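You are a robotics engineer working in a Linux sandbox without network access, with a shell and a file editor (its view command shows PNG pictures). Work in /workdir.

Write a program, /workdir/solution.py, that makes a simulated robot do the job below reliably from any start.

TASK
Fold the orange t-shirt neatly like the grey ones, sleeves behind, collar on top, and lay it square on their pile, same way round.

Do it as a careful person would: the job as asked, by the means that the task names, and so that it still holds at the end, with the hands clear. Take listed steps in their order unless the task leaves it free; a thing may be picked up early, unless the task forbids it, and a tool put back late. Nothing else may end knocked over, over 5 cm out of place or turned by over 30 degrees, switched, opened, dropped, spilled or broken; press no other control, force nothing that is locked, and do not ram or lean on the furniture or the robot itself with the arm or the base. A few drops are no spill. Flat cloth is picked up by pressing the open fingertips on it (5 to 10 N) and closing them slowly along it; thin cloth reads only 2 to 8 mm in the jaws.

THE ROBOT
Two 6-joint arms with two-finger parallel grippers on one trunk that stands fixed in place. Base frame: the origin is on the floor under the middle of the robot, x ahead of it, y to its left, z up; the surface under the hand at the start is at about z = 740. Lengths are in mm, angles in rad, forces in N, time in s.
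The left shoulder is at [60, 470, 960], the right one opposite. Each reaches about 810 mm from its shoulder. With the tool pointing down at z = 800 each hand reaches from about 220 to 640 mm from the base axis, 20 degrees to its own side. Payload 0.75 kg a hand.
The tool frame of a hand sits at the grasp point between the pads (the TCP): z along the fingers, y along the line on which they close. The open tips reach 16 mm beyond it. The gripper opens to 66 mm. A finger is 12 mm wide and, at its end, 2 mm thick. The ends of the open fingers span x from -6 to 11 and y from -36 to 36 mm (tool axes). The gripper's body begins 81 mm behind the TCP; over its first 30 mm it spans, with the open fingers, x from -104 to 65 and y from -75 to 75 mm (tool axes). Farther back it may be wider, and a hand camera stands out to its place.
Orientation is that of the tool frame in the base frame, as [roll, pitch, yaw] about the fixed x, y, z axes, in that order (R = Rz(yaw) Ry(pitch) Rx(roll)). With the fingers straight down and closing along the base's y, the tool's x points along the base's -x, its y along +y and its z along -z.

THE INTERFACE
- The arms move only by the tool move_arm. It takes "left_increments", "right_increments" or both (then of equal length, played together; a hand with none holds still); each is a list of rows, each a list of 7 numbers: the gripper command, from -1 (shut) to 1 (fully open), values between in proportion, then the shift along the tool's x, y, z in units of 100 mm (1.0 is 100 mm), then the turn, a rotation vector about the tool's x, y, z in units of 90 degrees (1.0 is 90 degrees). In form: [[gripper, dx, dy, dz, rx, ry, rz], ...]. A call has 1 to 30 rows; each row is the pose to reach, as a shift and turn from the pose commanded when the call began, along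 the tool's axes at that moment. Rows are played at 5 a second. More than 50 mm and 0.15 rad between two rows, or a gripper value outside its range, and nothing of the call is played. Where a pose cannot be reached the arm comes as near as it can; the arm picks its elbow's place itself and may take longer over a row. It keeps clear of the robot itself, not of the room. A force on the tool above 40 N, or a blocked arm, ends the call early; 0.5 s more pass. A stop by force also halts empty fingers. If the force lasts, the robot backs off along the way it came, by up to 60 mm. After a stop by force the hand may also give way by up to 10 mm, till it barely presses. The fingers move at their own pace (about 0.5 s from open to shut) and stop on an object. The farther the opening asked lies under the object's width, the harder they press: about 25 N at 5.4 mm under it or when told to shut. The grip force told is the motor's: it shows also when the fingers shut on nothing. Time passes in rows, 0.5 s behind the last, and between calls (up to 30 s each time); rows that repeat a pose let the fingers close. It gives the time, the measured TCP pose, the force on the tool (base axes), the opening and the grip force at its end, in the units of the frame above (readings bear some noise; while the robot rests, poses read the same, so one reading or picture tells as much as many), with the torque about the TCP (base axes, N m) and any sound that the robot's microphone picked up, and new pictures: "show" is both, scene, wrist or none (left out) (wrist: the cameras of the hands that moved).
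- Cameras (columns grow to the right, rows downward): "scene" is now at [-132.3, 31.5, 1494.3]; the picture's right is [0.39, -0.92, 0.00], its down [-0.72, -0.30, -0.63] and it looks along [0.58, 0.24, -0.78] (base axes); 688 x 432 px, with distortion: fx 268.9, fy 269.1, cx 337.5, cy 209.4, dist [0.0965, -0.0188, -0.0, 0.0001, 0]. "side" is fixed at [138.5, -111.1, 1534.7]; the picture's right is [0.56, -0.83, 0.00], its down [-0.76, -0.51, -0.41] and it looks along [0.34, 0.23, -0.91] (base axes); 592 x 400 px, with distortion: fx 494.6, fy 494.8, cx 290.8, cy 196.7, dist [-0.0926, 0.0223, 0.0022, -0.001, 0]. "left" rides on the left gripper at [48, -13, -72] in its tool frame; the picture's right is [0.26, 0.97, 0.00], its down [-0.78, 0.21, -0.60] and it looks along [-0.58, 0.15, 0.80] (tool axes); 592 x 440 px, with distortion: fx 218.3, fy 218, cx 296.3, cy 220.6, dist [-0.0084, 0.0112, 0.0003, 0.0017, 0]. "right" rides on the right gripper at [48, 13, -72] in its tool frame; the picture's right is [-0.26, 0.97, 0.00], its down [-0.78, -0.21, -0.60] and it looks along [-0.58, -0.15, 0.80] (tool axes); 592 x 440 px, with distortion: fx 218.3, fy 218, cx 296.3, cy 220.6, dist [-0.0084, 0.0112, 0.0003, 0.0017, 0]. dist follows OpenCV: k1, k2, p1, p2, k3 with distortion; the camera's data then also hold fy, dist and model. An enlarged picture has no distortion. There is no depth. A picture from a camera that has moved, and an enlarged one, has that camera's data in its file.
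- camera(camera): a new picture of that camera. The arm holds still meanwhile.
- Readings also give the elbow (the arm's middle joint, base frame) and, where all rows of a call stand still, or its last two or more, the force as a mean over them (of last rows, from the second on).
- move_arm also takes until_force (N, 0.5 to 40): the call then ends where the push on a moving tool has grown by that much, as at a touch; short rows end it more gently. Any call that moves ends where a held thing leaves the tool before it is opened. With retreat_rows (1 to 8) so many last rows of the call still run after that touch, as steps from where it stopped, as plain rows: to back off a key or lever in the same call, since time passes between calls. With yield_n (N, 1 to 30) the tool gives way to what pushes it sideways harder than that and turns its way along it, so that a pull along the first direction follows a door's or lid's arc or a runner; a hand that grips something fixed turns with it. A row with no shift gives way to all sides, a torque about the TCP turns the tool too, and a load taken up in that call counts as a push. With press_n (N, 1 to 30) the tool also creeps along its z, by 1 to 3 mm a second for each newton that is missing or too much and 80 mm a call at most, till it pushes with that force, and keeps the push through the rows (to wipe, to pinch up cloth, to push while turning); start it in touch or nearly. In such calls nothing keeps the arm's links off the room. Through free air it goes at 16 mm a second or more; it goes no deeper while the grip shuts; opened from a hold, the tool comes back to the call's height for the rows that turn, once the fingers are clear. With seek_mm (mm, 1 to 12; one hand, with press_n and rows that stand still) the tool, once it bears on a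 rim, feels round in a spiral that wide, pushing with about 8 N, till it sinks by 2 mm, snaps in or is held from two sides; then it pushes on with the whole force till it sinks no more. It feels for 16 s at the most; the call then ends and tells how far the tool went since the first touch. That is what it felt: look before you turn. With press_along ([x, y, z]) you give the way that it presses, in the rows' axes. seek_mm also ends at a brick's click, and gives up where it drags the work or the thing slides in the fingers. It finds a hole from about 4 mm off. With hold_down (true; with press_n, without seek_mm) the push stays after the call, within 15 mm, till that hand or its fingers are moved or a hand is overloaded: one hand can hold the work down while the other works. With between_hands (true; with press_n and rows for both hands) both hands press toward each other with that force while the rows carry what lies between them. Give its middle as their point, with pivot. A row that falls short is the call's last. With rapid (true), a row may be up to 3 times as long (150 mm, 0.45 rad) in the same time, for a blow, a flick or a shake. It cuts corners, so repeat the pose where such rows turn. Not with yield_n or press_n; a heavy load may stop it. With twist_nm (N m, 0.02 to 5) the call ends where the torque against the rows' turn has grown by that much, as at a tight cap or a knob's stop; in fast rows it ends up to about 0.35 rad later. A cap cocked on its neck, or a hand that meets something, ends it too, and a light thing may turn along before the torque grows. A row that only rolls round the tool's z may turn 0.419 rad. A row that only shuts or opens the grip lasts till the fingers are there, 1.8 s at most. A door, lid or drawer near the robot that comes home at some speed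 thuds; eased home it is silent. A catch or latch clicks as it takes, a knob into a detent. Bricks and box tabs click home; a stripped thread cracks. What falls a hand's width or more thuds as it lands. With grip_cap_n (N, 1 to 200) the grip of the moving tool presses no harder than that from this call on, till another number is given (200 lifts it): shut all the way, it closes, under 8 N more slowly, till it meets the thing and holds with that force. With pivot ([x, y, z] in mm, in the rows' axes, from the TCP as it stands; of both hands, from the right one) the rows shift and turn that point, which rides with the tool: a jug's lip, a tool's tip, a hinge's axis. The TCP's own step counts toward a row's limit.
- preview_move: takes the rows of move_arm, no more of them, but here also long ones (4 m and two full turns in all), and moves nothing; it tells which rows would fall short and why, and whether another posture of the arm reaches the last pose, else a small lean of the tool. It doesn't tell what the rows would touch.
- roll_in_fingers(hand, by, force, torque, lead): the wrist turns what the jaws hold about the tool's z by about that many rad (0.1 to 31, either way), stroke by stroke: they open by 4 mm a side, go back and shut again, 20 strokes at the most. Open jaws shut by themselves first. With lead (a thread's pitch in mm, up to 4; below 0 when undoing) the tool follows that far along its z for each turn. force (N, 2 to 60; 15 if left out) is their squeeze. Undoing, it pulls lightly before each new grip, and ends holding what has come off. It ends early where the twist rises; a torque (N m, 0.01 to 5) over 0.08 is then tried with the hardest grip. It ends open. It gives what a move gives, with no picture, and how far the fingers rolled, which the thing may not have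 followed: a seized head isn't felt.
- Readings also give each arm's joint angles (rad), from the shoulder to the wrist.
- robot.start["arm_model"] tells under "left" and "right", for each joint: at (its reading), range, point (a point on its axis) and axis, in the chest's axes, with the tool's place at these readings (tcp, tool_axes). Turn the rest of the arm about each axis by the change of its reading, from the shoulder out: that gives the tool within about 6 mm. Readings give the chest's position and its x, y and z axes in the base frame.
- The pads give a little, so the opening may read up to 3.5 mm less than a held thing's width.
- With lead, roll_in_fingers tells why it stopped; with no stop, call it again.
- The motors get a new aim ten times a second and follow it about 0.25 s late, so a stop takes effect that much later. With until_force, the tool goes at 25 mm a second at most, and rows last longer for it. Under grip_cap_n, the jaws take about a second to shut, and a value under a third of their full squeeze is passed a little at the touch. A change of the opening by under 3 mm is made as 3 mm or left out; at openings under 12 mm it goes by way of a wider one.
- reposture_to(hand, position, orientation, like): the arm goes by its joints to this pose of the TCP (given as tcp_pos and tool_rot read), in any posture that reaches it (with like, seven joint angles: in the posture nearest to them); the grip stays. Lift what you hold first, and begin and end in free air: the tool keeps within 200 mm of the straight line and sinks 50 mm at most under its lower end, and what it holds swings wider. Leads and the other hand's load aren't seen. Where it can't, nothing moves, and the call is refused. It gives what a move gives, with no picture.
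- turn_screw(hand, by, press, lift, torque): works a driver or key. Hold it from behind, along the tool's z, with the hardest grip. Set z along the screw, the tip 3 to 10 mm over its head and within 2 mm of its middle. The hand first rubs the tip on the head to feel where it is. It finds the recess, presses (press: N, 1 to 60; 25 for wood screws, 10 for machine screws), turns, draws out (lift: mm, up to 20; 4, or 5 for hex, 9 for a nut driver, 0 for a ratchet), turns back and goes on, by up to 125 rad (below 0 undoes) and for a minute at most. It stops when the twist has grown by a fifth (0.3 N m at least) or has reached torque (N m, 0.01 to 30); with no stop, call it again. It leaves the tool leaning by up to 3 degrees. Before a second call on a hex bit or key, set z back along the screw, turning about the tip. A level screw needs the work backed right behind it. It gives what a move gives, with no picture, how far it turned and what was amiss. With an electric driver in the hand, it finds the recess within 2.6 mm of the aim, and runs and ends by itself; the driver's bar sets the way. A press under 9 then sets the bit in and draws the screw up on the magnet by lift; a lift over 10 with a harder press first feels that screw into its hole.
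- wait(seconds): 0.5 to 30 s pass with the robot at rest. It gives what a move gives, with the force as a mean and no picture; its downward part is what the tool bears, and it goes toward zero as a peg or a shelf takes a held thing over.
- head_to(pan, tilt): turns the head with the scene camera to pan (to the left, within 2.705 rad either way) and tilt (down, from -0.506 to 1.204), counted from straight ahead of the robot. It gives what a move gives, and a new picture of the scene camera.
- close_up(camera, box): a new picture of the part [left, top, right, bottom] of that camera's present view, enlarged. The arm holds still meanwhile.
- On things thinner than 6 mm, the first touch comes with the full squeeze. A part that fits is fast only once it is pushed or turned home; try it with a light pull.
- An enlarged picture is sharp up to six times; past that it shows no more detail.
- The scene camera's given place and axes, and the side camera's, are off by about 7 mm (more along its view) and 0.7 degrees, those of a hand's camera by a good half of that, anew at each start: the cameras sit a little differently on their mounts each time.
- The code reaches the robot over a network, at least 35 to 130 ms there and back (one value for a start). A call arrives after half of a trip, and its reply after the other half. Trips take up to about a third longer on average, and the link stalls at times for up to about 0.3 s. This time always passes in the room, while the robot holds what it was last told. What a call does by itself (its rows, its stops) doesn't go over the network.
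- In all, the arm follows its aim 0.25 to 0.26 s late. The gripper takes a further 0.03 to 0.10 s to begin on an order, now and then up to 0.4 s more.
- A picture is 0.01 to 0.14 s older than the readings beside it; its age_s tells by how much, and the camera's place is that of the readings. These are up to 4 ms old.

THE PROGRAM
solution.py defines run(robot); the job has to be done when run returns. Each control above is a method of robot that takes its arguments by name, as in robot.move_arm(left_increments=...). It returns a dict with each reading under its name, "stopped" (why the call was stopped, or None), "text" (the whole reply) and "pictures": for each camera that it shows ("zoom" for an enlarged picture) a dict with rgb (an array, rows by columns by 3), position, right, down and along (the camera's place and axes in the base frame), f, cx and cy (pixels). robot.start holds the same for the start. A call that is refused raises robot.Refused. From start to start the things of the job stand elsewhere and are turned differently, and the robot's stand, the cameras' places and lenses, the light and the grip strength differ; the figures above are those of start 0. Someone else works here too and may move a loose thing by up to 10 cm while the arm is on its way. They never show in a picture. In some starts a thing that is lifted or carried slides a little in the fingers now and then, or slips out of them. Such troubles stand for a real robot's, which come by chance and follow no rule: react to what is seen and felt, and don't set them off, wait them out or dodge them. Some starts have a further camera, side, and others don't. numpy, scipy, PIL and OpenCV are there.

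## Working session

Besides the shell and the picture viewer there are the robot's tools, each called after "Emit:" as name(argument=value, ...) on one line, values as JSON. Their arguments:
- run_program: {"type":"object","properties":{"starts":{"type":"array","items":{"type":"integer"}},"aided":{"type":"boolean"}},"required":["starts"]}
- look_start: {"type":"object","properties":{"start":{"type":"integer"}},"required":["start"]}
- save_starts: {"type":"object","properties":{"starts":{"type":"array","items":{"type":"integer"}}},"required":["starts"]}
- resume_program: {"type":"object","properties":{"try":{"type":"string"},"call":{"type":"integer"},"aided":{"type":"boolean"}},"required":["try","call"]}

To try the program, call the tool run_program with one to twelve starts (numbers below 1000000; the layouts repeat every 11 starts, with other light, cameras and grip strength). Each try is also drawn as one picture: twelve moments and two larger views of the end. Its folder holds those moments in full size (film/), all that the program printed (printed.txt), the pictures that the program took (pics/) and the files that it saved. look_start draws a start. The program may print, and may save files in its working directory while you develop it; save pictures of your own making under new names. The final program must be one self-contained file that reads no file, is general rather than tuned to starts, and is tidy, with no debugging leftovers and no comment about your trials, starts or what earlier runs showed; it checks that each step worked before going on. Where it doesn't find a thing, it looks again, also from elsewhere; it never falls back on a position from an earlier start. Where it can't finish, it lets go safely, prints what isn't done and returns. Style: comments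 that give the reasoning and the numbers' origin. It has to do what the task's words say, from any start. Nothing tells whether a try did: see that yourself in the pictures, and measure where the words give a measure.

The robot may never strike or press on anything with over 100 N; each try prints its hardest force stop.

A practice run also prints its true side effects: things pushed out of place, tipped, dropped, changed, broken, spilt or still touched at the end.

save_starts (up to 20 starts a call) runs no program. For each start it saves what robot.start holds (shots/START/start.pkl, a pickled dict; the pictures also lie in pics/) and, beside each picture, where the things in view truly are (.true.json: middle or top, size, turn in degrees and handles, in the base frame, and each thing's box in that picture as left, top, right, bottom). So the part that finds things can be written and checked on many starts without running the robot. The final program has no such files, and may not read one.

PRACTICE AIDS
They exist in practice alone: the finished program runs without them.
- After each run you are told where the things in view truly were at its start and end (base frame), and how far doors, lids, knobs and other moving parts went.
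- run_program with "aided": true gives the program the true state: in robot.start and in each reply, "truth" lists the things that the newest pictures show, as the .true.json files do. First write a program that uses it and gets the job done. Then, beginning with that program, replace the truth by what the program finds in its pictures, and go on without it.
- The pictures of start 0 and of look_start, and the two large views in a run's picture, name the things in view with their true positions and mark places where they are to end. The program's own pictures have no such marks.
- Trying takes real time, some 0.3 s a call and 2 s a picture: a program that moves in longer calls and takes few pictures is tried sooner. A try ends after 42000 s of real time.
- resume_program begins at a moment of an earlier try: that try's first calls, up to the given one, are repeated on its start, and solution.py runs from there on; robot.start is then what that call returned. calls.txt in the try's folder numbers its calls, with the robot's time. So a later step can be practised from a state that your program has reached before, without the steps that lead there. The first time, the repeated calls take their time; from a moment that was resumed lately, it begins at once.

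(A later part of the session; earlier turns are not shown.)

Emit:
save_starts(starts=[162,163,164,165,166,167,168,169,170,171,172,173,174,175,176,177,178,179,180,181])

```text
shots/162: start.pkl, pics/000_scene.true.json, pics/000_right.true.json, pics/000_left.true.json, pics/000_side.true.json
shots/163: start.pkl, pics/000_scene.true.json, pics/000_right.true.json, pics/000_left.true.json, pics/000_side.true.json
shots/164: start.pkl, pics/000_scene.true.json, pics/000_right.true.json, pics/000_left.true.json, pics/000_side.true.json
shots/165: start.pkl, pics/000_scene.true.json, pics/000_right.true.json, pics/000_left.true.json, pics/000_side.true.json
shots/166: start.pkl, pics/000_scene.true.json, pics/000_right.true.json, pics/000_left.true.json, pics/000_side.true.json
shots/167: start.pkl, pics/000_scene.true.json, pics/000_right.true.json, pics/000_left.true.json, pics/000_side.true.json
shots/168: start.pkl, pics/000_scene.true.json, pics/000_right.true.json, pics/000_left.true.json, pics/000_side.true.json
shots/169: start.pkl, pics/000_scene.true.json, pics/000_right.true.json, pics/000_left.true.json, pics/000_side.true.json
shots/170: start.pkl, pics/000_scene.true.json, pics/000_right.true.json, pics/000_left.true.json, pics/000_side.true.json
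shots/171: start.pkl, pics/000_scene.true.json, pics/000_right.true.json, pics/000_left.true.json, pics/000_side.true.json
shots/172: start.pkl, pics/000_scene.true.json, pics/000_right.true.json, pics/000_left.true.json, pics/000_side.true.json
shots/173: start.pkl, pics/000_scene.true.json, pics/000_right.true.json, pics/000_left.true.json, pics/000_side.true.json
shots/174: start.pkl, pics/000_scene.true.json, pics/000_right.true.json, pics/000_left.true.json, pics/000_side.true.json
shots/175: start.pkl, pics/000_scene.true.json, pics/000_right.true.json, pics/000_left.true.json, pics/000_side.true.json
shots/176: start.pkl, pics/000_scene.true.json, pics/000_right.true.json, pics/000_left.true.json, pics/000_side.true.json
shots/177: start.pkl, pics/000_scene.true.json, pics/000_right.true.json, pics/000_left.true.json, pics/000_side.true.json
shots/178: start.pkl, pics/000_scene.true.json, pics/000_right.true.json, pics/000_left.true.json, pics/000_side.true.json
shots/179: start.pkl, pics/000_scene.true.json, pics/000_right.true.json, pics/000_left.true.json, pics/000_side.true.json
shots/180: start.pkl, pics/000_scene.true.json, pics/000_right.true.json, pics/000_left.true.json, pics/000_side.true.json
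shots/181: start.pkl, pics/000_scene.true.json, pics/000_right.true.json, pics/000_left.true.json, pics/000_side.true.json
```

```bash
cd /workdir; wc -l v6.py; cat v6.py
```

```text
817 v6.py
import re
from collections import namedtuple

import cv2
import numpy as np
from scipy.spatial import cKDTree
from scipy.spatial.transform import Rotation as Rot

np.set_printoptions(precision=1, suppress=True, linewidth=200)  #DBG
_log = open('log.txt', 'w')  #DBG
V = {}  #DBG
def note(*a):  #DBG
    _log.write(' '.join(str(x) for x in a) + '\n'); _log.flush()  #DBG

SIDE = {'left': 1, 'right': -1}
SHOULDER = {'left': np.array([60., 470, 960]), 'right': np.array([60., -470, 960])}
TABLE = 741.
TIP = np.array([2.5, 0, 16.])
DOWN = Rot.from_euler('xyz', [np.pi, 0, np.pi])
PILE_LENGTH, PILE_WIDTH, PILE_HEIGHT = 229., 189., 42.
HALF_PATTERN = [(0, 166.5), (259, 166.5), (245, 203), (337, 260), (346, 253), (409, 138),
                (438, 66), (451, 54), (438, 30), (433, 0)]
LENGTH = 451.


class GiveUp(Exception):
    pass


class Interrupted(Exception):
    pass


def unit(heading):
    return np.array([np.cos(np.radians(heading)), np.sin(np.radians(heading)), 0.])


def up(z):
    return np.array([0., 0., z])


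def flat(v):
    return np.array([v[0], v[1], 0.])


class Frame:
    def __init__(self, origin, heading):
        self.origin, self.heading = np.array([origin[0], origin[1], TABLE]), heading
        self.u, self.v = unit(heading), unit(heading + 90)

    def __call__(self, u, v, z=0.):
        return self.origin + self.u * u + self.v * v + up(z)

    def local(self, points):
        d = np.asarray(points)[..., :2] - self.origin[:2]
        return np.stack([d @ self.u[:2], d @ self.v[:2]], -1)

    def __repr__(s): return f'F({s.origin[0]:.0f},{s.origin[1]:.0f},{s.heading:.1f})'  #DBG


def spin(degrees):
    return Rot.from_euler('z', degrees, degrees=True)


def tilted(turn, degrees, toward):
    return Rot.from_rotvec(unit(toward - 90) * np.radians(degrees)) * turn


def pointing(yaw, tilt=0., toward=0.):
    return tilted(spin(yaw) * DOWN, tilt, toward)


def blend(a, b, share):
    return Rot.from_rotvec((b * a.inv()).as_rotvec() * np.clip(share, 0, 1)) * a


def bearing(hand, point):
    d = np.asarray(point)[:2] - SHOULDER[hand][:2]
    return np.degrees(np.arctan2(d[1], d[0]))


def in_reach(hand, points, turn, toward=None, limit=586):
    points = np.atleast_2d(points)
    toward = bearing(hand, points[-1]) if toward is None else toward
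    for degrees in range(62):
        leaning = tilted(turn, degrees, toward)
        if np.linalg.norm(points - leaning.apply([0, 0, 216.]) - SHOULDER[hand], axis=1).max() <= limit:
            break
    if degrees > 50: note('STEEP', hand, degrees, points[-1])  #DBG
    return leaning


def lowest(turn, opening):
    return max(-turn.apply([x, y, 0])[2] for x in (-8.5, 8.5) for y in (-opening / 2, opening / 2))


# ---------------------------------------------------------------- seeing
AREA = (60, 900, -520, 740)


def project(pic, points):
    d = np.asarray(points, float) - np.asarray(pic['position'])
    depth = np.maximum(d @ np.asarray(pic['along']), 1e-3)
    x, y = (np.clip(d @ np.asarray(pic[axis]) / depth, -2, 2) for axis in ('right', 'down'))
    if pic.get('dist') is not None:
        k1, k2, p1, p2, k3 = pic['dist']
        r2 = x * x + y * y
        k = 1 + k1 * r2 + k2 * r2 ** 2 + k3 * r2 ** 3
        x, y = (x * k + 2 * p1 * x * y + p2 * (r2 + 2 * x * x),
                y * k + p1 * (r2 + 2 * y * y) + 2 * p2 * x * y)
    return np.stack([pic['f'] * x + pic['cx'], pic.get('fy', pic['f']) * y + pic['cy']], -1)


def top_view(pic, height, area=AREA):
    x, y = np.meshgrid(np.arange(*area[:2]), np.arange(*area[2:]), indexing='ij')
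    at = project(pic, np.stack([x, y, np.full(x.shape, TABLE + height)], -1)).astype(np.float32)
    view = cv2.remap(np.asarray(pic['rgb'], np.float32), at[..., 0], at[..., 1], cv2.INTER_LINEAR)
    return cv2.GaussianBlur(view, (0, 0), 1.0)


def square(n):
    return np.ones((n, n), np.uint8)


def redness(view):
    return (view[..., 0] - view[..., 1]) / np.maximum(view[..., 0], 10)


def is_grey(view):
    warmth = (view[..., 0] - view[..., 2]) / np.maximum(view[..., 0], 10)
    table = warmth[340:740, 300:700]
    return warmth < 0.55 * np.percentile(table[table > 0.2], 20) if (table > 0.2).any() else warmth < 0.2


def pattern_points():
    corners = np.array(HALF_PATTERN + [(u, -v) for u, v in HALF_PATTERN[-2::-1]], float)
    points, normals = [], []
    for a, b in zip(corners, np.roll(corners, -1, 0)):
        length = np.linalg.norm(b - a)
        n = int(length)
        points.append(a + (b - a) * (np.arange(n)[:, None] + 0.5) / n)
        normals.append(np.tile([(b - a)[1] / length, -(b - a)[0] / length], (n, 1)))
    return np.vstack(points), np.vstack(normals)


PATTERN, NORMALS = pattern_points()
PATTERN_TREE = cKDTree(PATTERN)


def fit_pattern(outline, frame, side=0, with_scale=False):
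    scale = 1.
    for step in range(50):
        at = frame.local(outline) / scale
        at = at[at[:, 1] * side > -60]
        gap, nearest = PATTERN_TREE.query(at)
        n = NORMALS[nearest]
        weight = 1 / (1 + (gap / max(3, 40 * 0.85 ** step)) ** 2)
        columns = [n[:, 0], n[:, 1], at[:, 0] * n[:, 1] - at[:, 1] * n[:, 0]]
        if with_scale and step > 15:
            columns.append((at * n).sum(1))
        change = np.linalg.lstsq(np.stack(columns, 1) * weight[:, None],
                                 ((at - PATTERN[nearest]) * n).sum(1) * weight, rcond=None)[0]
        frame = Frame(frame(*change[:2]), frame.heading + np.degrees(change[2]))
        scale *= 1 + change[3:].sum()
    return frame, scale, (gap < 6).mean()


Box = namedtuple('Box', 'frame length width')
Box.__repr__ = lambda b: f'{b.frame} {b.length:.0f}x{b.width:.0f}'  #DBG


def fit_box(outline, heading):
    angle = cv2.minAreaRect(outline.astype(np.float32))[2]
    frame = Frame(outline.mean(0), heading + (angle - heading + 45) % 90 - 45)
    for _ in range(3):
        at = frame.local(outline)
        at -= (at.min(0) + at.max(0)) / 2
        inner = at[abs(at[:, 0]) < 0.75 * at[:, 0].max()]
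        slope = np.mean([np.polyfit(*inner[inner[:, 1] * s > 0].T, 1)[0] for s in (1, -1)])
        frame = Frame(frame.origin, frame.heading + np.degrees(slope))
    at = frame.local(outline)
    low, high = np.percentile(at, [1.5, 98.5], axis=0)
    middle = (low + high) / 2
    inner = at[abs(at[:, 0] - middle[0]) < 0.4 * (high - low)[0], 1]
    right, left = np.median(inner[inner < middle[1]]), np.median(inner[inner > middle[1]])
    return Box(Frame(frame(middle[0], (left + right) / 2), frame.heading), (high - low)[0], left - right)


def fit_pile(pic):
    grey = is_grey(top_view(pic, 20)).astype(np.float32) * 2 - 1
    length, width, rim = int(PILE_LENGTH), int(PILE_WIDTH), 30
    template = np.full((length + rim, width + rim), -3., np.float32)
    template[:length, rim:] = 1
    score = cv2.matchTemplate(grey, template, cv2.TM_CCORR) / np.abs(template).sum()
    i, j = np.unravel_index(np.argmax(score), score.shape)
    far, right = i + length, j + rim
    if score[i, j] < 0.72 or far + 35 > grey.shape[0] or right < 35:
        return None
    ys, xs = np.arange(right + 25, right + 165), np.arange(far - 170, far - 45)
    far_edge = far - 55 + is_grey(top_view(pic, 36))[far - 55:far + 35, ys].sum(0)
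    right_edge = right + 40 - is_grey(top_view(pic, 6))[xs, right - 35:right + 40].sum(1)
    corner = np.array(AREA[::2])
    frame = Frame(corner + [far_edge.mean(), ys.mean()], -np.degrees(np.polyfit(ys, far_edge, 1)[0]))
    across = frame.local(corner + [xs.mean(), right_edge.mean()])[1]
    return Frame(frame(13 - PILE_LENGTH / 2, across + 79), frame.heading)


class Eyes:
    def __init__(self, robot):
        self.robot = robot
        self.along = np.zeros(3)
        self.aside = np.zeros(3)
        self.sightings = []
        self.orange = 0.36
        self.whole = robot.head_to(pan=0.2, tilt=0.95)['pictures']['scene']

    def is_orange(self, view):
        orange = (redness(view) > self.orange) & (view[..., 0] > 35)
        return cv2.morphologyEx(orange.astype(np.uint8), cv2.MORPH_OPEN, square(3))

    def learn_colours(self):
        red = redness(self.view)
        shirt = np.median(red[self.mask > 0])
        table = np.median(red[(cv2.dilate(self.mask, square(121)) > self.mask) & ~is_grey(self.view)])
        self.orange = table + 0.56 * (shirt - table)
        note('colours', table, shirt, self.orange)  #DBG

    def picture(self):
        at = project(self.whole, [(x, y, TABLE) for x in (170, 800) for y in (-380, 620)])
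        low = np.maximum(at.min(0), 0)
        high = np.minimum(at.max(0), self.whole['rgb'].shape[1::-1])
        r = self.robot.close_up(camera='scene', box=[int(a) for a in (*low, *high)])
        note('ZOOM')  #DBG
        for t in r.get('truth', []): note('TRUTH', t['name'][:11], {k: v for k, v in t.items() if k in ('centre', 'corners', 'top_z', 'yaw', 'neck', 'own_corners')})  #DBG
        return r['pictures']['zoom']

    def corrected(self, pic):
        return dict(pic, position=np.array(pic['position']) + self.along + self.aside)

    def adjust(self):
        if self.sightings:
            self.aside = np.median(self.sightings, axis=0)

    def find(self, pic, height):
        self.raw, self.height = pic, height
        self.pic = self.corrected(pic)
        self.view = top_view(self.pic, height)
        orange = self.is_orange(self.view)
        contours = cv2.findContours(orange, cv2.RETR_EXTERNAL, cv2.CHAIN_APPROX_NONE)[0]
        if not contours:
            raise GiveUp('the orange shirt is not to be seen')
        contour = max(contours, key=cv2.contourArea)
        self.mask = cv2.drawContours(np.zeros_like(orange), [contour], -1, 1, -1)
        self.outline = contour[:, 0, ::-1] + np.array(AREA[::2], float)
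        return self.outline

    def has_moved(self, pile=None):
        view = top_view(self.corrected(self.picture()), self.height)
        was_bare = ~is_grey(self.view) & (self.is_orange(self.view) == 0)
        bare = ~is_grey(view) & (self.is_orange(view) == 0) & (view[..., 0] > 0.5 * np.median(self.view[was_bare][:, 0]))
        was_covered = self.mask.copy()
        if pile:
            corners = [pile(u * 90, v * 80)[:2] - AREA[::2] for u, v in ((1, 1), (1, -1), (-1, -1), (-1, 1))]
            cv2.fillConvexPoly(was_covered, np.int32(corners)[:, ::-1].copy(), 1)
        was_covered = cv2.erode(was_covered, square(13)) > 0
        was_bare = cv2.erode(was_bare.astype(np.uint8), square(13)) > 0
        changed = (bare & was_covered) | ((self.is_orange(view) > 0) & was_bare)
        n = cv2.morphologyEx(changed.astype(np.uint8), cv2.MORPH_OPEN, square(5)).sum()
        note('   changed', n)  #DBG
        return n > 1200

    def fingertip(self, expected):
        x, y = np.round(expected[:2]).astype(int)
        red = top_view(self.pic, expected[2] - TABLE, (x - 40, x + 60, y - 45, y + 45))[..., 0]
        black = (red < 0.22 * np.percentile(red, 80)).astype(np.uint8)
        count, labels, stats, _ = cv2.connectedComponentsWithStats(cv2.morphologyEx(black, cv2.MORPH_OPEN, square(5)))
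        if count < 2 or stats[1:, cv2.CC_STAT_AREA].max() < 300:
            return expected
        points = np.argwhere(labels == 1 + np.argmax(stats[1:, cv2.CC_STAT_AREA]))
        end = points[points[:, 0] < points[:, 0].min() + 5].mean(0) + (x - 40, y - 45)
        return np.append(end, expected[2]) if np.linalg.norm(end - expected[:2]) < 35 else expected

    def offset(self, hand, point, height, otherwise):
        pic = self.robot.camera(camera=hand)['pictures'][hand]
        radius, search = 60, 32
        x, y = np.round(point[:2]).astype(int)
        view = top_view(pic, height, (x - radius, x + radius, y - radius, y + radius))
        red, green, blue = view.transpose(2, 0, 1)
        hue = (green - blue) / np.maximum(red - blue, 8)
        usable = (red > 0.42 * np.percentile(red, 92)) & (red - blue > 0.15 * red)
        usable = cv2.erode(usable.astype(np.uint8), square(3)) > 0
        if usable.sum() < 1500:
            return otherwise
        low, high = np.percentile(hue[usable], [6, 94])
        if high - low < 0.15:
            return otherwise
        seen = np.where(hue < low + 0.45 * min(high - low, 0.36), 1, -1).astype(np.float32) * usable
        i, j, n = x - AREA[0], y - AREA[2], radius + search
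        expected = np.pad(self.mask, n)[i:i + 2 * n, j:j + 2 * n].astype(np.float32) * 2 - 1
        score = cv2.matchTemplate(expected, seen, cv2.TM_CCORR)
        steps = np.arange(-search, search + 1)
        a, b = np.unravel_index(np.argmax(score - 6 * np.hypot(steps[:, None], steps)), score.shape)
        d = np.array([-steps[a], -steps[b], 0.])
        note('   offset', hand, d, round(0.5 + 0.5 * score[a, b] / usable.sum(), 3), usable.sum())  #DBG
        return d if score[a, b] > 0.7 * usable.sum() else otherwise


# ---------------------------------------------------------------- moving
Way = namedtuple('Way', 'point turn opening rows', defaults=(None, None, None, 1))
PARKED = {'left': Way(np.array([330., 540, 1000]), DOWN, 66), 'right': Way(np.array([330., -440, 1000]), DOWN, 66)}


class Arms:
    def __init__(self, robot):
        self.robot, self.last = robot, robot.start
        self.aim = {hand: Way(*self.measured(hand), 66) for hand in SIDE}

    def measured(self, hand):
        turn = Rot.from_euler('xyz', self.last[hand + '_tool_rot'])
        return np.array(self.last[hand + '_tcp_pos'], float) + turn.apply(TIP), turn

    def push(self, hand):
        return (self.last.get(hand + '_mean force') or self.last[hand + '_wrist_force'])[2]

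    def holds(self, hand):
        return self.last[hand + '_width'] > 0.4

    def rows(self, ways, step):
        rows = {hand: [self.aim[hand]] for hand in ways}
        for stage in zip(*ways.values()):
            legs, count = {}, max(way.rows for way in stage)
            for hand, way in zip(ways, stage):
                a = rows[hand][-1]
                b = Way(*(old if new is None else new for old, new in zip(a, way)))
                b = b._replace(turn=in_reach(hand, b.point, b.turn, limit=590))
                legs[hand] = a, b
                travel = np.linalg.norm(b.point - a.point)
                count = max(count, int(np.ceil(travel / step)), int(np.ceil((b.turn * a.turn.inv()).magnitude() / 0.14)))
            for hand, (a, b) in legs.items():
                rows[hand] += [Way(a.point + (b.point - a.point) * share, blend(a.turn, b.turn, share),
                                   a.opening + (b.opening - a.opening) * share)
                               for share in np.arange(1, count + 1) / count]
        return {hand: poses[1:] for hand, poses in rows.items()}

    def move(self, ways, step=45, tag=''):
        rows = self.rows(ways, step)
        for _ in range(12):
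            done = self.play({hand: poses[:30] for hand, poses in rows.items()}, tag)
            rows = self.rows({hand: poses[done:] for hand, poses in rows.items()}, 45)
            if not any(rows.values()):
< truncated lines 353-558 >
...60), (345, 190), (325, 215), (290, 195), (250, 140), (200, 140)):
                start = shirt(u, side * v)
                if np.linalg.norm(flat(start + travel - SHOULDER[hand])) < 705:
                    break
            spots[hand] = Spot(start, in_reach(hand, [start + travel, start], pointing(bearing(hand, start)), limit=578), 50)
        self.land(spots, 6, by_sight=False)
        self.shirt = Frame(shirt.origin + travel, shirt.heading)
        arms.move({hand: [Way(arms.at(hand) + travel + 5 * shirt.u), Way()] for hand in SIDE}, step=12, tag='slide')
        arms.rise(SIDE)

    # -- step 2
    def corner(self, near, out):
        outline = self.eyes.outline
        close = outline[np.linalg.norm(outline - near[:2], axis=1) < 45]
        if not len(close):
            return near
        return near + out * (np.max((close - near[:2]) @ out[:2]) + 2)

    def side_is_folded(self, side):
        outline = self.look()
        if fit_box(outline, self.shirt.heading).width < 235 and np.ptp(self.shirt.local(outline)[:, 1]) < 300:
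            return True
        self.shirt, _, fit = fit_pattern(outline, self.shirt, side=-self.first)
        note('shirt', self.shirt, fit, 'out', (self.shirt.local(outline)[:, 1] * side).max())  #DBG
        return (self.shirt.local(outline)[:, 1] * side).max() < 175

    def fold_side(self, side):
        arms, shirt = self.arms, self.shirt
        cuff, hem = ('left', 'right')[::side]
        corners = {hem: (0, side * 166.5), cuff: (342, side * 257)}
        yaw = {hem: side * 50, cuff: -side * 19}
        grips = {}
        for hand in SIDE:
            heading = shirt.heading + yaw[hand]
            out = unit(heading + side * 90)
            edge = self.corner(shirt(*corners[hand]), out)
            note('   corner', hand, edge - shirt(*corners[hand]))  #DBG
            grips[hand] = Grip(edge, out, in_reach(hand, [edge, edge - 45 * out], pointing(heading), heading, 580), V['dA'] if hand == hem else V['dB'])
        held = self.pinch(grips)
        goal = Frame(np.array([V['xG'], side * V['yG'], 0]) - np.mean([offset for _, offset in held.values()], 0), side * V['aG'])
        drag, arc = {}, {}
        for hand, (point, offset) in held.items():
            u, v = shirt.local(point)
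            is_hem = hand == hem
            v_end = 2 * (V['EA'] if is_hem else V['EB'] + 3) - side * v
            z_end, sweep = (V['zA'], V['swA']) if is_hem else (V['zB'] + V['z2'] * (side != self.first), V['swB'])
            toward = side * 80 if is_hem else None
            start = goal(u, v, 18) + offset
            first = in_reach(hand, start, pointing(goal.heading + yaw[hand]), toward)
            last = in_reach(hand, goal(u, side * (v_end - sweep), z_end) + offset,
                            pointing(goal.heading + yaw[hand], V['tA'] * is_hem, side * 80), toward)
            drag[hand], arc[hand] = [Way(start, first)], []
            radius = (side * v - v_end) / 2
            for k in range(1, 13):
                angle = np.pi * k / 12
                point = goal(u, v - side * radius * (1 - np.cos(angle)), 18 + (z_end - 18) * k / 12 + 0.8 * radius * np.sin(angle))
                arc[hand].append(Way(point + offset, blend(first, last, k / 10)))
        self.shirt = goal
        self.carry(drag, step=18, tag='drag')
        self.carry(arc, step=35, tag='arc')
        inward = -side * goal.v
        arms.release({hem: [inward * V['swA'] / 2] * 2, cuff: [inward * V['swB'], (inward - goal.u) * V['swB2']]})

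    # -- step 3
    def is_turned(self):
        self.strip = fit_box(self.look(6), self.shirt.heading)
        note('strip', self.strip)  #DBG
        collar = self.strip.frame(self.strip.length / 2, 0)
        return abs(abs(self.strip.frame.heading) - 180) < 33 and 255 < collar[0] < 350 and abs(collar[1]) < 100

    def turn_strip(self):
        arms, strip = self.arms, self.strip.frame
        way = -self.first
        goal = Frame((V['xT'], -way * V['yT']), way * V['aT'])
        arm = {hand: V['aC'] if side == way else -V['aH'] for hand, side in SIDE.items()}
        angle = goal.heading - strip.heading
        legs = int(np.ceil(abs(angle) / 30))

        def lying(share):
            late = np.clip(2.5 * share - (1.5 if way < 0 else 0.2), 0, 1) if legs > 2 else share
            return Frame(strip.origin + (goal.origin - strip.origin) * [share, late, 0], strip.heading + angle * share)

        def pose(hand, share):
            frame = lying(share)
            point = frame(arm[hand] + np.sign(arm[hand]) * V['spR'] * min(1, 6 * share), way * (V['vC'] if arm[hand] > 0 else -V['vH']))
            turn = pointing(bearing(hand, strip.origin) + angle * (share - 0.5), 15, bearing(hand, frame.origin))
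            return point, in_reach(hand, point - up(8), turn, limit=582)

        self.land({hand: Spot(*pose(hand, 0), 0) for hand in SIDE}, V['fR'], thick=12, by_sight=False)
        for leg in range(legs):
            ways = {}
            for hand in SIDE:
                point, turn = pose(hand, leg / legs)
                keep = arms.at(hand) - point - up(lowest(turn, 0))
                poses = [pose(hand, (leg + k / 4) / legs) for k in range(1, 5)]
                ways[hand] = [Way(p + keep + up(lowest(t, 0)), t) for p, t in poses] + [Way(rows=2)]
            self.shirt = lying((leg + 1) / legs)
            arms.move(ways, step=22, tag='turn')
            if leg < legs - 1:
                arms.trim(SIDE, V['fR'], rounds=2)
        arms.rise(SIDE)

    # -- step 4
    def is_halved(self):
        self.packet = fit_box(self.look(12), 0)
        note('packet', self.packet)  #DBG
        return self.packet.length < 300

    def fold_over(self):
        arms, eyes = self.arms, self.eyes
        outline = eyes.find(eyes.raw, 6)
        box = fit_box(outline, 0)
        if box.length < LENGTH - 60 or box.width > 240:
            raise GiveUp('the shirt no longer lies as a strip')
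        at = box.frame.local(outline) + [box.length / 2, 0]

        def middle(near, far):
            part = at[(at[:, 0] > near) & (at[:, 0] < far), 1]
            left, right = np.median(part[part > 0]), np.median(part[part < 0])
            return box.frame((near + far - box.length) / 2, (left + right) / 2), left - right

        (collar, width), (hem, hem_width) = middle(50, 110), middle(box.length - 130, box.length - 40)
        heading = np.degrees(np.arctan2(*(hem - collar)[1::-1]))
        strip = Frame(collar - 80 * unit(heading), heading)
        note('axis', strip, round(width), round(hem_width))  #DBG
        grips = {}
        for hand, side in SIDE.items():
            edge = strip(14, side * V['vF'])
            yaw = heading - side * 90
            turn = tilted(pointing(yaw, V['tO'], yaw), V['tS'], heading)
            grips[hand] = Grip(edge, -strip.u, in_reach(hand, edge, turn, yaw, 580), V['dS'])
        held = self.pinch(grips, thick=8)
        held = {hand: (*strip.local(point), offset) for hand, (point, offset) in held.items()}
        grasp, across = np.mean([(u, v) for u, v, _ in held.values()], 0)
        back = (V['xb'] + 0.6 * V['vF'] * abs(strip.u[1]) - strip.origin[0]) / strip.u[0]

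        def both(*stations):
            ways = {}
            for hand, (u, v, offset) in held.items():
                yaw = strip.heading - SIDE[hand] * 90
                ways[hand] = [Way(strip(along + (u - grasp) * ahead, v, height) + offset,
                                  tilted(pointing(yaw, V['tO'], yaw), tilt, strip.heading + 180))
                              for along, height, tilt, ahead in stations] + [Way()]
            return ways

        def hem_in_sight(beyond):
            at = strip.local(eyes.find(eyes.picture(), 6))
            at = at[at[:, 0] > beyond]
            middle = at[abs(at[:, 1]) < 45, 0]
            if not len(middle):
                raise Interrupted('the hem is not to be seen')
            edge = np.percentile(middle, 25)
            sides = at[(at[:, 0] > edge - 60) & (at[:, 0] < edge - 15), 1]
            left, right = (np.median(sides[sides * side > 45]) if (sides * side > 45).any() else 0 for side in (1, -1))
            note('   hem', round(edge), round(left), round(right))  #DBG
            return edge, (left + right) / 2 if left - right > 140 else 0

        self.carry(both((grasp - 12, 55, -V['tS'], 1), ((grasp + back) / 2 - 10, (55 + V['hF']) / 2, 0, 1), (back, V['hF'], 0, 1),
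                        (back + 5, V['hD'], 0, 0)), step=22, tag='lift')
        hem, aside = hem_in_sight(back + 190)
        note('lifted', strip)  #DBG
        pivot, heading = strip(back, 0), strip.heading + np.degrees(np.arctan2(aside, hem - back))
        strip = Frame(pivot - back * unit(heading), heading)
        stop = hem - grasp + V['ovF'] - V['short']
        self.carry(both((back + 15 + 1.2 * (V['hD'] - V['hP']), V['hP'], 0, 0), (stop - V['slope'] * (V['hP'] - V['zF']), V['hP'], V['tF'] / 2, -1),
                        (stop, V['zF'], V['tF'], -1)), step=24, tag='peel')
        edge, _ = hem_in_sight(stop - 30)
        note('laid', strip)  #DBG
        tips = np.mean([strip.local(eyes.fingertip(arms.measured(hand)[0] - offset + up(4))) for hand, (_, _, offset) in held.items()], 0)
        rest = strip.u * np.clip(edge - grasp + V['ovF'] - tips[0], 0, 80) + strip.v * np.clip(across - tips[1], -20, 20)
        note('   edge', round(hem), round(aside), round(edge), 'tips', tips, 'stop', round(stop), 'rest', rest, 'grasp', round(grasp), round(across))  #DBG
        self.carry({hand: [Way(arms.at(hand) + rest, rows=3), Way()] for hand in SIDE}, step=15, tag='rest')
        self.debug('pulled')  #DBG
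        arms.release({hand: [strip.u * V['swF'] / 2] * 2 for hand in SIDE}, opening=V['opF'])

    # -- step 5
    def find_pile(self):
        self.pile = fit_pile(self.eyes.pic)
        if self.pile is None:
            raise GiveUp('the pile of grey shirts is not to be seen')

    def is_behind_pile(self):
        self.packet = fit_box(self.look(12), 0)
        self.find_pile()
        u, v = self.pile.local(self.packet.frame.origin)
        note('shifted', self.packet, 'pile', self.pile, round(u), round(v))  #DBG
        return 250 < u < 350 and abs(v) < 40 and abs(self.packet.frame.heading - self.pile.heading) < 25

    def shift(self):
        arms, packet, pile = self.arms, self.packet.frame, self.pile
        u, v = pile.local(packet.origin)
        path = [pile(V['uB'] - 15, -215)] * int(v < -215 and u < 260) + [pile(V['uB'], 0)]
        start = packet(V['uM'], 0)
        yaw = bearing('left', (start + path[0]) / 2)
        turn = in_reach('left', [start] + path, pointing(yaw), yaw, limit=578)
        self.land({'left': Spot(start, turn, V['opM'])}, V['fM'], thick=16, by_sight=False)
        grasp = packet.local(arms.measured('left')[0])
        for k, point in enumerate(path):
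            share = (k + 1) / len(path)
            goal = Frame(point, packet.heading + (pile.heading - packet.heading) * share)(*grasp)
            travel = flat(goal - arms.measured('left')[0])
            arms.move({'left': [Way(arms.at('left') + travel, spin((pile.heading - packet.heading) * share) * turn), Way(rows=2)]}, step=14, tag='shift')
            if share < 1:
                arms.trim(['left'], V['fM'], 2)
        arms.rise(['left'])

    # -- step 6
    def draw_onto(self):
        arms, packet, pile = self.arms, self.packet, self.pile
        frame = packet.frame
        turn = pointing(frame.heading - 90, V['tY'], frame.heading)
        point, offset = self.pinch({'left': Grip(frame(-packet.length / 2, 0), -frame.u, turn, V['dY'])}, thick=18, only=frame.u)['left']
        u, v = frame.local(point)
        note('   pinched at', u + packet.length / 2, v)  #DBG

        def way(along, height, tilt):
            return Way(pile(along, v + V['vY'], PILE_HEIGHT + height) + offset, pointing(pile.heading - 90, tilt, pile.heading))

        rim, high, low = PILE_LENGTH / 2 - V['rY'], V['hY'], V['zY']
        self.carry({'left': [Way(point + offset - 15 * pile.u + up(55)), way(rim + 45, high, V['tC']), way(rim, high, V['tC'])]}, step=15, tag='Y1')
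        self.debug('hang', ['side'])  #DBG
        u += V['ovY']
        self.carry({'left': [way(rim + (u - rim) * np.sin(a), low + (high - low) * np.cos(a) ** V['pY'], V['tC'] + (V['tE'] - V['tC']) * np.sin(a))
                             for a in np.radians([18, 36, 54, 72, 89.9])]}, step=15, tag='Y2')
        self.debug('there', ['side'])  #DBG
        arms.release({'left': [-pile.u * V['swY']]}, opening=V['opY'])

    def put_on_pile(self):
        self.until('bring it behind the pile', self.is_behind_pile, self.shift)
        self.draw_onto()

    def is_on_pile(self):
        if self.pile is None:
            return False
        self.packet = fit_box(self.look(PILE_HEIGHT + 12), 0)
        note('placed', self.packet, self.pile.local(self.packet.frame.origin), self.packet.frame.heading - self.pile.heading)  #DBG
        return np.linalg.norm(self.pile.local(self.packet.frame.origin)) < 100

    def do(self):
        self.find_shirt()
        self.until('slide the shirt within reach', self.lies_ready, self.slide)
        for side in (self.first, -self.first):
            self.until('fold a side in', lambda: self.side_is_folded(side), lambda: self.fold_side(side))
        self.until('turn the strip round', self.is_turned, self.turn_strip)
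        self.until('fold the collar end over', self.is_halved, self.fold_over)
        self.until('lay it on the pile', self.is_on_pile, self.put_on_pile)
        self.debug('end', ['side'])  #DBG
        self.arms.move({'left': [Way(self.pile(-5, 0, 235), pointing(0, 25, 0), 66)]}); self.debug('over', ['left'])  #DBG


DEF = dict(EA=91, EB=96, dA=37, dB=36, zA=24, zB=17, z2=6, swA=14, swB=24, swB2=22, tA=45, fP=8, xS=292, xG=281, yG=48, aG=6, aC=130, aH=118, fR=9, spR=3, xT=503, yT=32, aT=179, vF=72, tO=28, tS=5, dS=42, xb=240, hF=220, hP=80, slope=0.9, ovF=28, short=25, zF=30, tF=26, swF=32, opF=26, uM=0, opM=66, fM=5, uB=290, tY=10, dY=42, fY=7, rise=4, rY=10, hY=55, zY=18, ovY=-19, pY=1, tC=15, tE=-5, swY=28, opY=32, hD=110, vY=5, vH=0, vC=0)
VARS = {270.2: {}, 328.0: {}, 306.1: {}, 329.4: {'hP': 50, 'swA': 12}, 260.0: {'hP': 50, 'zA': 28, 'swA': 30}, 307.2: {'hP': 95, 'tA': 45, 'swA': 12}, 255.6: {'hP': 95, 'dS': 44, 'vF': 72}, 265.3: {'hD': 0, 'hP': 100, 'tA': 15}, 335.9: {'hF': 170, 'dS': 44, 'fM': 4}, 350.6: {'hF': 230, 'hD': 130, 'opM': 0, 'zA': 28}, 267.9: {'hP': 55, 'tF': 40, 'swF': 20, 'ovF': 36, 'dY': 34}, 302.0: {'hP': 55, 'tF': 15, 'swF': 38, 'ovF': 22, 'aH': 135, 'xT': 495, 'yT': 45}}


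def run(robot):
    V.update(DEF); V.update(VARS.get(robot.start['pictures']['scene']['f'], {})); note(VARS.get(robot.start['pictures']['scene']['f']))
    job = Job(robot)
    try:
        job.do()
    except (GiveUp, Interrupted, robot.Refused) as reason:
        print('Not done:', reason); note('GIVEUP', reason)
        job.arms.let_go(); job.arms.park(); job.debug('end', ['side'])
```

```bash
cd /workdir; cat fake6.py setv.py ed.py; ls runs | tail -15; cat m7.py
```

```text
"""dry run of the motion code: ideal arms, a drawn outline instead of pictures"""
import sys,os,importlib,numpy as np
os.chdir('/workdir/tmp'); sys.path.insert(0,'/workdir')
from fake import Fake
from util import truth,loadpic,pics
M=importlib.import_module(sys.argv[1])
zoom=loadpic(pics('008_start10','zoom')[0])
Fake.close_up=lambda s,**k: dict(s.st,pictures={'zoom':zoom},truth=[])
def rect(F,L,W):
    c=[(-L/2,-W/2),(L/2,-W/2),(L/2,W/2),(-L/2,W/2)]
    return np.array([F(*(np.array(a)+(np.array(b)-a)*t))[:2] for a,b in zip(c,c[1:]+c[:1]) for t in np.arange(0,1,.005)])
def pat(F,lim=999): return np.array([F(u,min(v,lim))[:2] for u,v in M.PATTERN])
S={}
def find(s,pic,h):
    s.raw=s.pic=zoom; s.outline=S['o']; return s.outline
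M.Eyes.find=find; M.Eyes.offset=lambda s,*a:np.zeros(3); M.Eyes.has_moved=lambda *a:False; M.Eyes.fingertip=lambda s,e:e
def after(name,f,before=None):
    g=getattr(M.Job,name)
    def h(s,*a):
        g(s,*a); S['o']=f(s,*a)
    setattr(M.Job,name,h)
after('slide',lambda s:pat(s.shirt))
after('fold_side',lambda s,side:np.array([s.shirt(u,side*min(side*v,92))[:2] for u,v in M.PATTERN]) if side==s.first else rect(M.Frame(s.shirt(225,0),s.shirt.heading),448,180))
after('turn_strip',lambda s:rect(M.Frame(s.shirt.origin,s.shirt.heading+4),448,180))
after('fold_over',lambda s:rect(M.Frame((440,-10),3),226,184))
after('shift',lambda s:rect(M.Frame(s.pile(290,4),5),226,184))
after('draw_onto',lambda s:rect(M.Frame(s.pile(3,4),5),226,184))
for i in map(int,sys.argv[2].split(',')):
    T=truth(i); pile=M.Frame(T[1]['centre'],T[1]['yaw']+90); M.fit_pile=lambda p:pile
    S['o']=pat(M.Frame(np.mean(T[0]['own_corners'][:2],0),3))
    out=[]; M.note=lambda *a:out.append(' '.join(map(str,a)))
    r=Fake(i); M.run(r); print(i,round(r.st['t']),[o[:90] for o in out if any(k in o for k in('STEEP','CUT','grasp','GIVEUP','INTERR'))])
    if len(sys.argv)>3: print('\n'.join(o[:100] for o in out if not o.startswith(('ZOOM','aside','park'))))
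import re,sys
from util import load
def setv(mod,variants):
    d={load(i)['pictures']['scene']['f']:v for i,v in variants.items()}
    assert len(d)==len(variants)
    s=open(mod).read(); s=re.sub(r'(?m)^VARS = .*$','VARS = '+repr(d),s); open(mod,'w').write(s); open('solution.py','w').write(s)
class Ed:
    def __init__(e,f): e.f=f; e.s=open(f).read()
    def rep(e,a,b):
        assert e.s.count(a)==1,(e.s.count(a),a); e.s=e.s.replace(a,b)
    def between(e,a,b,new):
        i=e.s.index(a); j=e.s.index(b,i); e.s=e.s[:i]+new+e.s[j:]
    def defs(e,**k):
        import re
        i=e.s.index('DEF = dict('); j=e.s.index('VARS =',i); d=eval(e.s[i+6:j]); d.update(k)
        e.s=e.s[:i]+'DEF = dict('+', '.join(f'{a}={b!r}' for a,b in d.items())+')\n'+e.s[j:]
    def save(e): open(e.f,'w').write(e.s)
016_start143
016_start144
016_start145
017_start146
017_start147
017_start148
017_start149
017_start150
017_start151
017_start152
017_start153
017_start154
017_start155
017_start156
017_start157
"""m7.py RUN starts|all pat:k:z,.. hx,hy cols out [width]: zooms centred on the frame named in the matching log line (or the last one before it)"""
import sys,re
from util import *
def zooms(d):
    L=sorted(glob.glob(d+'/pics/*_zoom.png')); i=-1; out=[]; c=(450,0)
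    for l in open(d+'/log.txt'):
        if l.startswith('ZOOM'): i+=1; continue
        if l.startswith('TRUTH'): continue
        m=re.search(r'F\((-?\d+),(-?\d+),(-?[\d.]+)\)',l)
        if m:
            x,y,h=map(float,m.groups()); k=225 if l.startswith('shirt') else 150 if l.startswith(('axis','laid')) else 0
            c=(x+k*np.cos(np.radians(h)),y+k*np.sin(np.radians(h)))
        if i>=0: out.append((l,L[min(i,len(L)-1)],c))
    return out
if __name__=='__main__':
    run=sys.argv[1]; h=[int(a) for a in sys.argv[4].split(',')]; hx,hy=h[0],h[-1]; cols=int(sys.argv[5]); ims=[]
    s=(int(sys.argv[7]) if len(sys.argv)>7 else 1800)/cols/(2*hy)
    starts=sys.argv[2].split(',') if sys.argv[2]!='all' else sorted([d.split('start')[1] for d in glob.glob(f'runs/{run}_start*')],key=int)
    for r in starts:
        Zs=zooms(f'runs/{run}_start{r}')
        for q in sys.argv[3].split(','):
            pat,k,z=q.split(':'); F=[(f,c) for l,f,c in Zs if re.match(pat,l)]
            try:
                f,(x,y)=F[int(k)]
                a=topdown(loadpic(f),z=float(z),x0=x-hx,x1=x+hx,y0=y-hy,y1=y+hy,s=s,grid=False)
                a=np.clip(a.astype(float)*215/np.percentile(a,97),0,255).astype(np.uint8)
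            except IndexError: a=np.zeros((int(2*hx*s),int(2*hy*s),3),np.uint8)
            ims.append(lab(a,r+' '+pat))
    mont(ims,cols,sys.argv[6])
```

```bash
cd /workdir; sed -n 350,562p v6.py
```

```text
            if not any(rows.values()):
                return
        raise Interrupted('an arm cannot follow its path')

    def play(self, rows, tag=''):
        increments = {}
        for hand, poses in rows.items():
            start = self.aim[hand]
            back, tcp = start.turn.inv(), start.point - start.turn.apply(TIP)
            increments[hand + '_increments'] = [
                [float(np.clip(pose.opening / 33 - 1, -1, 1)),
                 *(back.apply(pose.point - pose.turn.apply(TIP) - tcp) / 100).tolist(),
                 *((back * pose.turn).as_rotvec() / (np.pi / 2)).tolist()] for pose in poses]
        self.last = self.robot.move_arm(**increments)
        L = self.last  #DBG
        for h in rows: p, R = self.measured(h); note(f"{tag:8s} t={L['t']:.1f} {h[0]} p={p} e={p-rows[h][-1].point} tilt={np.degrees(np.arccos(min(1,-R.apply([0,0,1])[2]))):.0f} F={np.array(L.get(h+'_mean force') or L[h+'_wrist_force'])} w={L[h+'_width']} ff={L[h+'_finger_force']}")  #DBG
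        short = {hand: re.search(hand + r' hand out of reach.*?row (\d+)', self.last['text']) for hand in rows}
        if any(short.values()) or self.last['stopped']: note('CUT', L['stopped'], [l for l in L['text'].split('\n') if not l.startswith(('left_', 'right_', 'chest', 'head', 't:')) and 'joints allow' not in l][:6])  #DBG
        if self.last['stopped'] and not any(short.values()):
            for hand in SIDE:
                self.aim[hand] = Way(*self.measured(hand), rows[hand][0].opening if hand in rows else self.aim[hand].opening)
            raise Interrupted(self.last['stopped'])
        done = min([len(poses)] + [int(match[1]) for match in short.values() if match])
        for hand, poses in rows.items():
            self.aim[hand] = Way(*self.measured(hand), poses[done - 1].opening) if short[hand] else poses[done - 1]
        return done

    def at(self, hand):
        return self.aim[hand].point

    def rise(self, hands):
        self.move({hand: [Way(self.at(hand) + up(35), rows=2),
                          Way(self.at(hand) + up(100) - 40 * unit(bearing(hand, self.at(hand))))] for hand in hands}, tag='rise')

    def park(self):
        away = {hand: [way] for hand, way in PARKED.items() if np.linalg.norm(self.at(hand) - way.point) > 30}
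        if away:
            self.move(away, tag='park')

    def trim(self, hands, force, rounds=4):
        for _ in range(rounds):
            deeper = {hand: np.clip((force - self.push(hand)) / 1.4, -4, 5)
                      for hand in hands if abs(force - self.push(hand)) > 2.5}
            if not deeper:
                return
            self.move({hand: [Way(self.at(hand) - up(d)), Way(rows=2)] for hand, d in deeper.items()}, tag='trim')

    def press(self, points, force):
        self.move({hand: [Way(point + up(7)), Way(point, rows=2), Way(rows=2)] for hand, point in points.items()}, tag='press')
        self.trim(points, force)

    def release(self, sweeps, opening=22, lift=1):
        ways = {}
        for hand, legs in sweeps.items():
            point, back = self.at(hand) + up(lift), self.aim[hand].turn.apply([0, 0, -1.])
            ways[hand] = [Way(point, None, opening, 2)]
            for leg in legs:
                point = point + leg
                ways[hand].append(Way(point, rows=2))
            ways[hand] += [Way(), Way(point + up(35) + 20 * back, rows=2), Way(point + up(90) + 70 * back)]
        self.move(ways, tag='release')

    def let_go(self):
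        busy = [hand for hand in SIDE if self.at(hand)[2] < PARKED[hand].point[2] - 30]
        if busy:
            self.move({hand: [Way(self.at(hand) + up(6), None, max(30, self.aim[hand].opening), 3)] for hand in busy}, tag='letgo')
            self.rise(busy)


# ---------------------------------------------------------------- the job
Spot = namedtuple('Spot', 'point turn opening')
Grip = namedtuple('Grip', 'edge out turn depth')


class Job:
    def __init__(self, robot):
        self.arms, self.eyes = Arms(robot), Eyes(robot)
        self.pile = None
        self.alarmed = False

    def look(self, height=3):
        self.arms.park()
        self.eyes.adjust()
        note('aside', self.eyes.aside)  #DBG
        return self.eyes.find(self.eyes.picture(), height)

    def debug(self, name, cams=()):  #DBG
        self.eyes.picture(); note(name)  #DBG
        for c in cams:  #DBG
            try: self.eyes.robot.camera(camera=c)  #DBG
            except self.eyes.robot.Refused: pass  #DBG

    def until(self, aim, is_done, act, tries=3):
        for attempt in range(tries + 1):
            if is_done():
                return
            if attempt == tries:
                raise GiveUp(f'could not {aim}')
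            try:
                act()
            except Interrupted as reason:
                print(f'While trying to {aim}: {reason}.')
                note('INTERRUPTED', aim, reason)  #DBG
                self.arms.let_go()

    def land(self, spots, force, thick=0, by_sight=True, check=True, only=None):
        arms, eyes = self.arms, self.eyes
        drop = {hand: lowest(spot.turn, spot.opening) for hand, spot in spots.items()}
        arms.move({hand: [Way(spot.point + up(thick + 70 + drop[hand]), spot.turn, spot.opening),
                          Way(spot.point + up(thick + 18 + drop[hand]), rows=3)] for hand, spot in spots.items()}, tag='above')
        self.alarmed = check and not self.alarmed and eyes.has_moved(self.pile)
        if self.alarmed:
            raise Interrupted('something was moved while the hands were on their way')
        offsets = {hand: np.zeros(3) for hand in spots}

        def sight(hand, height):
            offset = eyes.offset(hand, spots[hand].point, height, offsets[hand])
            offsets[hand] = offset if only is None else only * (only @ offset)

        level = {}
        for hand, spot in spots.items():
            if by_sight:
                sight(hand, 2 + thick / 3)
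            level[hand] = arms.at(hand) + 0.6 * (arms.at(hand) - arms.measured(hand)[0]) + offsets[hand]
        far = {hand: point for hand, point in level.items() if np.linalg.norm(flat(point - arms.at(hand))) > 6}
        if far:
            arms.move({hand: [Way(arms.at(hand) + up(30)), Way(point + up(40), rows=2), Way(point, rows=2)] for hand, point in far.items()}, tag='level')
        arms.press({hand: point - up(22 + 0.7 * thick) for hand, point in level.items()}, force)
        if not by_sight:
            return offsets

        def miss(hand):
            tips = arms.measured(hand)[0]
            sight(hand, tips[2] - TABLE - drop[hand] + 3)
            note('   miss', hand, flat(spots[hand].point + offsets[hand] - tips))  #DBG
            return flat(spots[hand].point + offsets[hand] - tips)

        misses = {hand: miss(hand) for hand in spots}
        again = {hand: arms.at(hand) + m for hand, m in misses.items() if np.linalg.norm(m) > 8}
        if again:
            arms.move({hand: [Way(arms.at(hand) + up(45 + thick), rows=2), Way(), Way(point + up(45 + thick)), Way(point + up(20))]
                       for hand, point in again.items()}, tag='hop')
            arms.press(again, force)
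            for hand in again:
                miss(hand)
        eyes.sightings += [eyes.aside + offset for offset in offsets.values()]
        return offsets

    def pinch(self, grips, thick=0, only=None):
        arms, held = self.arms, {}
        for attempt in range(3):
            todo = {hand: grip._replace(depth=grip.depth + 6 * attempt) for hand, grip in grips.items() if hand not in held}
            spots, span = {}, {}
            for hand, grip in todo.items():
                span[hand] = np.linalg.norm(flat(grip.turn.apply([0, 0.5, 0])))
                opening = min(66, (grip.depth + 14 + thick / 2) / (2 * span[hand]))
                depth = min(grip.depth, 2 * span[hand] * opening - 11)
                spots[hand] = Spot(grip.edge + grip.out * (opening * span[hand] - depth), grip.turn, opening)
            offsets = self.land(spots, V['fP'] if thick < 10 else V['fY'], thick, check=attempt == 0, only=only)
            ways, found = {}, {}
            for hand, grip in todo.items():
                wide = spots[hand].opening
                inner = arms.measured(hand)[0] - grip.out * wide * span[hand] - offsets[hand]
                found[hand] = flat(inner) + up(TABLE), offsets[hand]
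                shift = -grip.out * (wide * span[hand] + 3) - up(lowest(grip.turn, wide) - lowest(grip.turn, 0) - (V['rise'] if thick > 10 else 0))
                shut = arms.at(hand) + shift
                ways[hand] = [Way(shut - shift * 13 / wide, None, 13, 4), Way(shut, None, 0), Way(shut + up(3), rows=3),
                              Way(shut + up(34 + thick / 2), rows=3), Way()]
            arms.move(ways, tag='pinch')
            held.update({hand: found[hand] for hand in todo if arms.holds(hand)})
            empty = [hand for hand in todo if hand not in held]
            if not empty:
                return held
            note('MISSED', empty)  #DBG
            arms.move({hand: [Way(arms.at(hand) - up(14))] for hand in empty}, tag='back')
            arms.release({hand: [grips[hand].out * 20] for hand in empty}, opening=30)
        raise Interrupted('the cloth does not come up in the fingers')

    def carry(self, ways, step, tag=''):
        self.arms.move(ways, step, tag)
        if not all(self.arms.holds(hand) for hand in ways):
            raise Interrupted('the cloth slipped out of the fingers')

    # -- step 1
    def find_shirt(self):
        eyes = self.eyes
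        self.look()
        eyes.learn_colours()
        outline = eyes.find(eyes.raw, 3)
        guess = Frame((outline[:, 0].max() - LENGTH, (outline[:, 1].min() + outline[:, 1].max()) / 2), 0)
        shirt, scale, fit = fit_pattern(outline, guess, with_scale=True)
        eyes.along = eyes.along + (np.array(eyes.pic['position']) - shirt(230 * scale, 0)) * (1 / scale - 1)
        self.shirt, _, fit = fit_pattern(eyes.find(eyes.raw, 3), shirt)
        note('shirt', self.shirt, scale, fit)  #DBG

    def lies_ready(self):
        self.shirt, _, fit = fit_pattern(self.look(), self.shirt)
        self.first = 1 if self.shirt(170, 0)[1] < 0 else -1
        note('shirt', self.shirt, fit, self.first)  #DBG
        return self.shirt(0, self.first * 166.5)[0] > 274

    def slide(self):
        arms, shirt = self.arms, self.shirt
        travel = shirt.u * max(25, V['xS'] - shirt(0, self.first * 166.5)[0])
        spots = {}
        for hand, side in SIDE.items():
            for u, v in ((362, 128), (355, 160), (345, 190), (325, 215), (290, 195), (250, 140), (200, 140)):
                start = shirt(u, side * v)
                if np.linalg.norm(flat(start + travel - SHOULDER[hand])) < 705:
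                    break
            spots[hand] = Spot(start, in_reach(hand, [start + travel, start], pointing(bearing(hand, start)), limit=578), 50)
        self.land(spots, 6, by_sight=False)
        self.shirt = Frame(shirt.origin + travel, shirt.heading)
```

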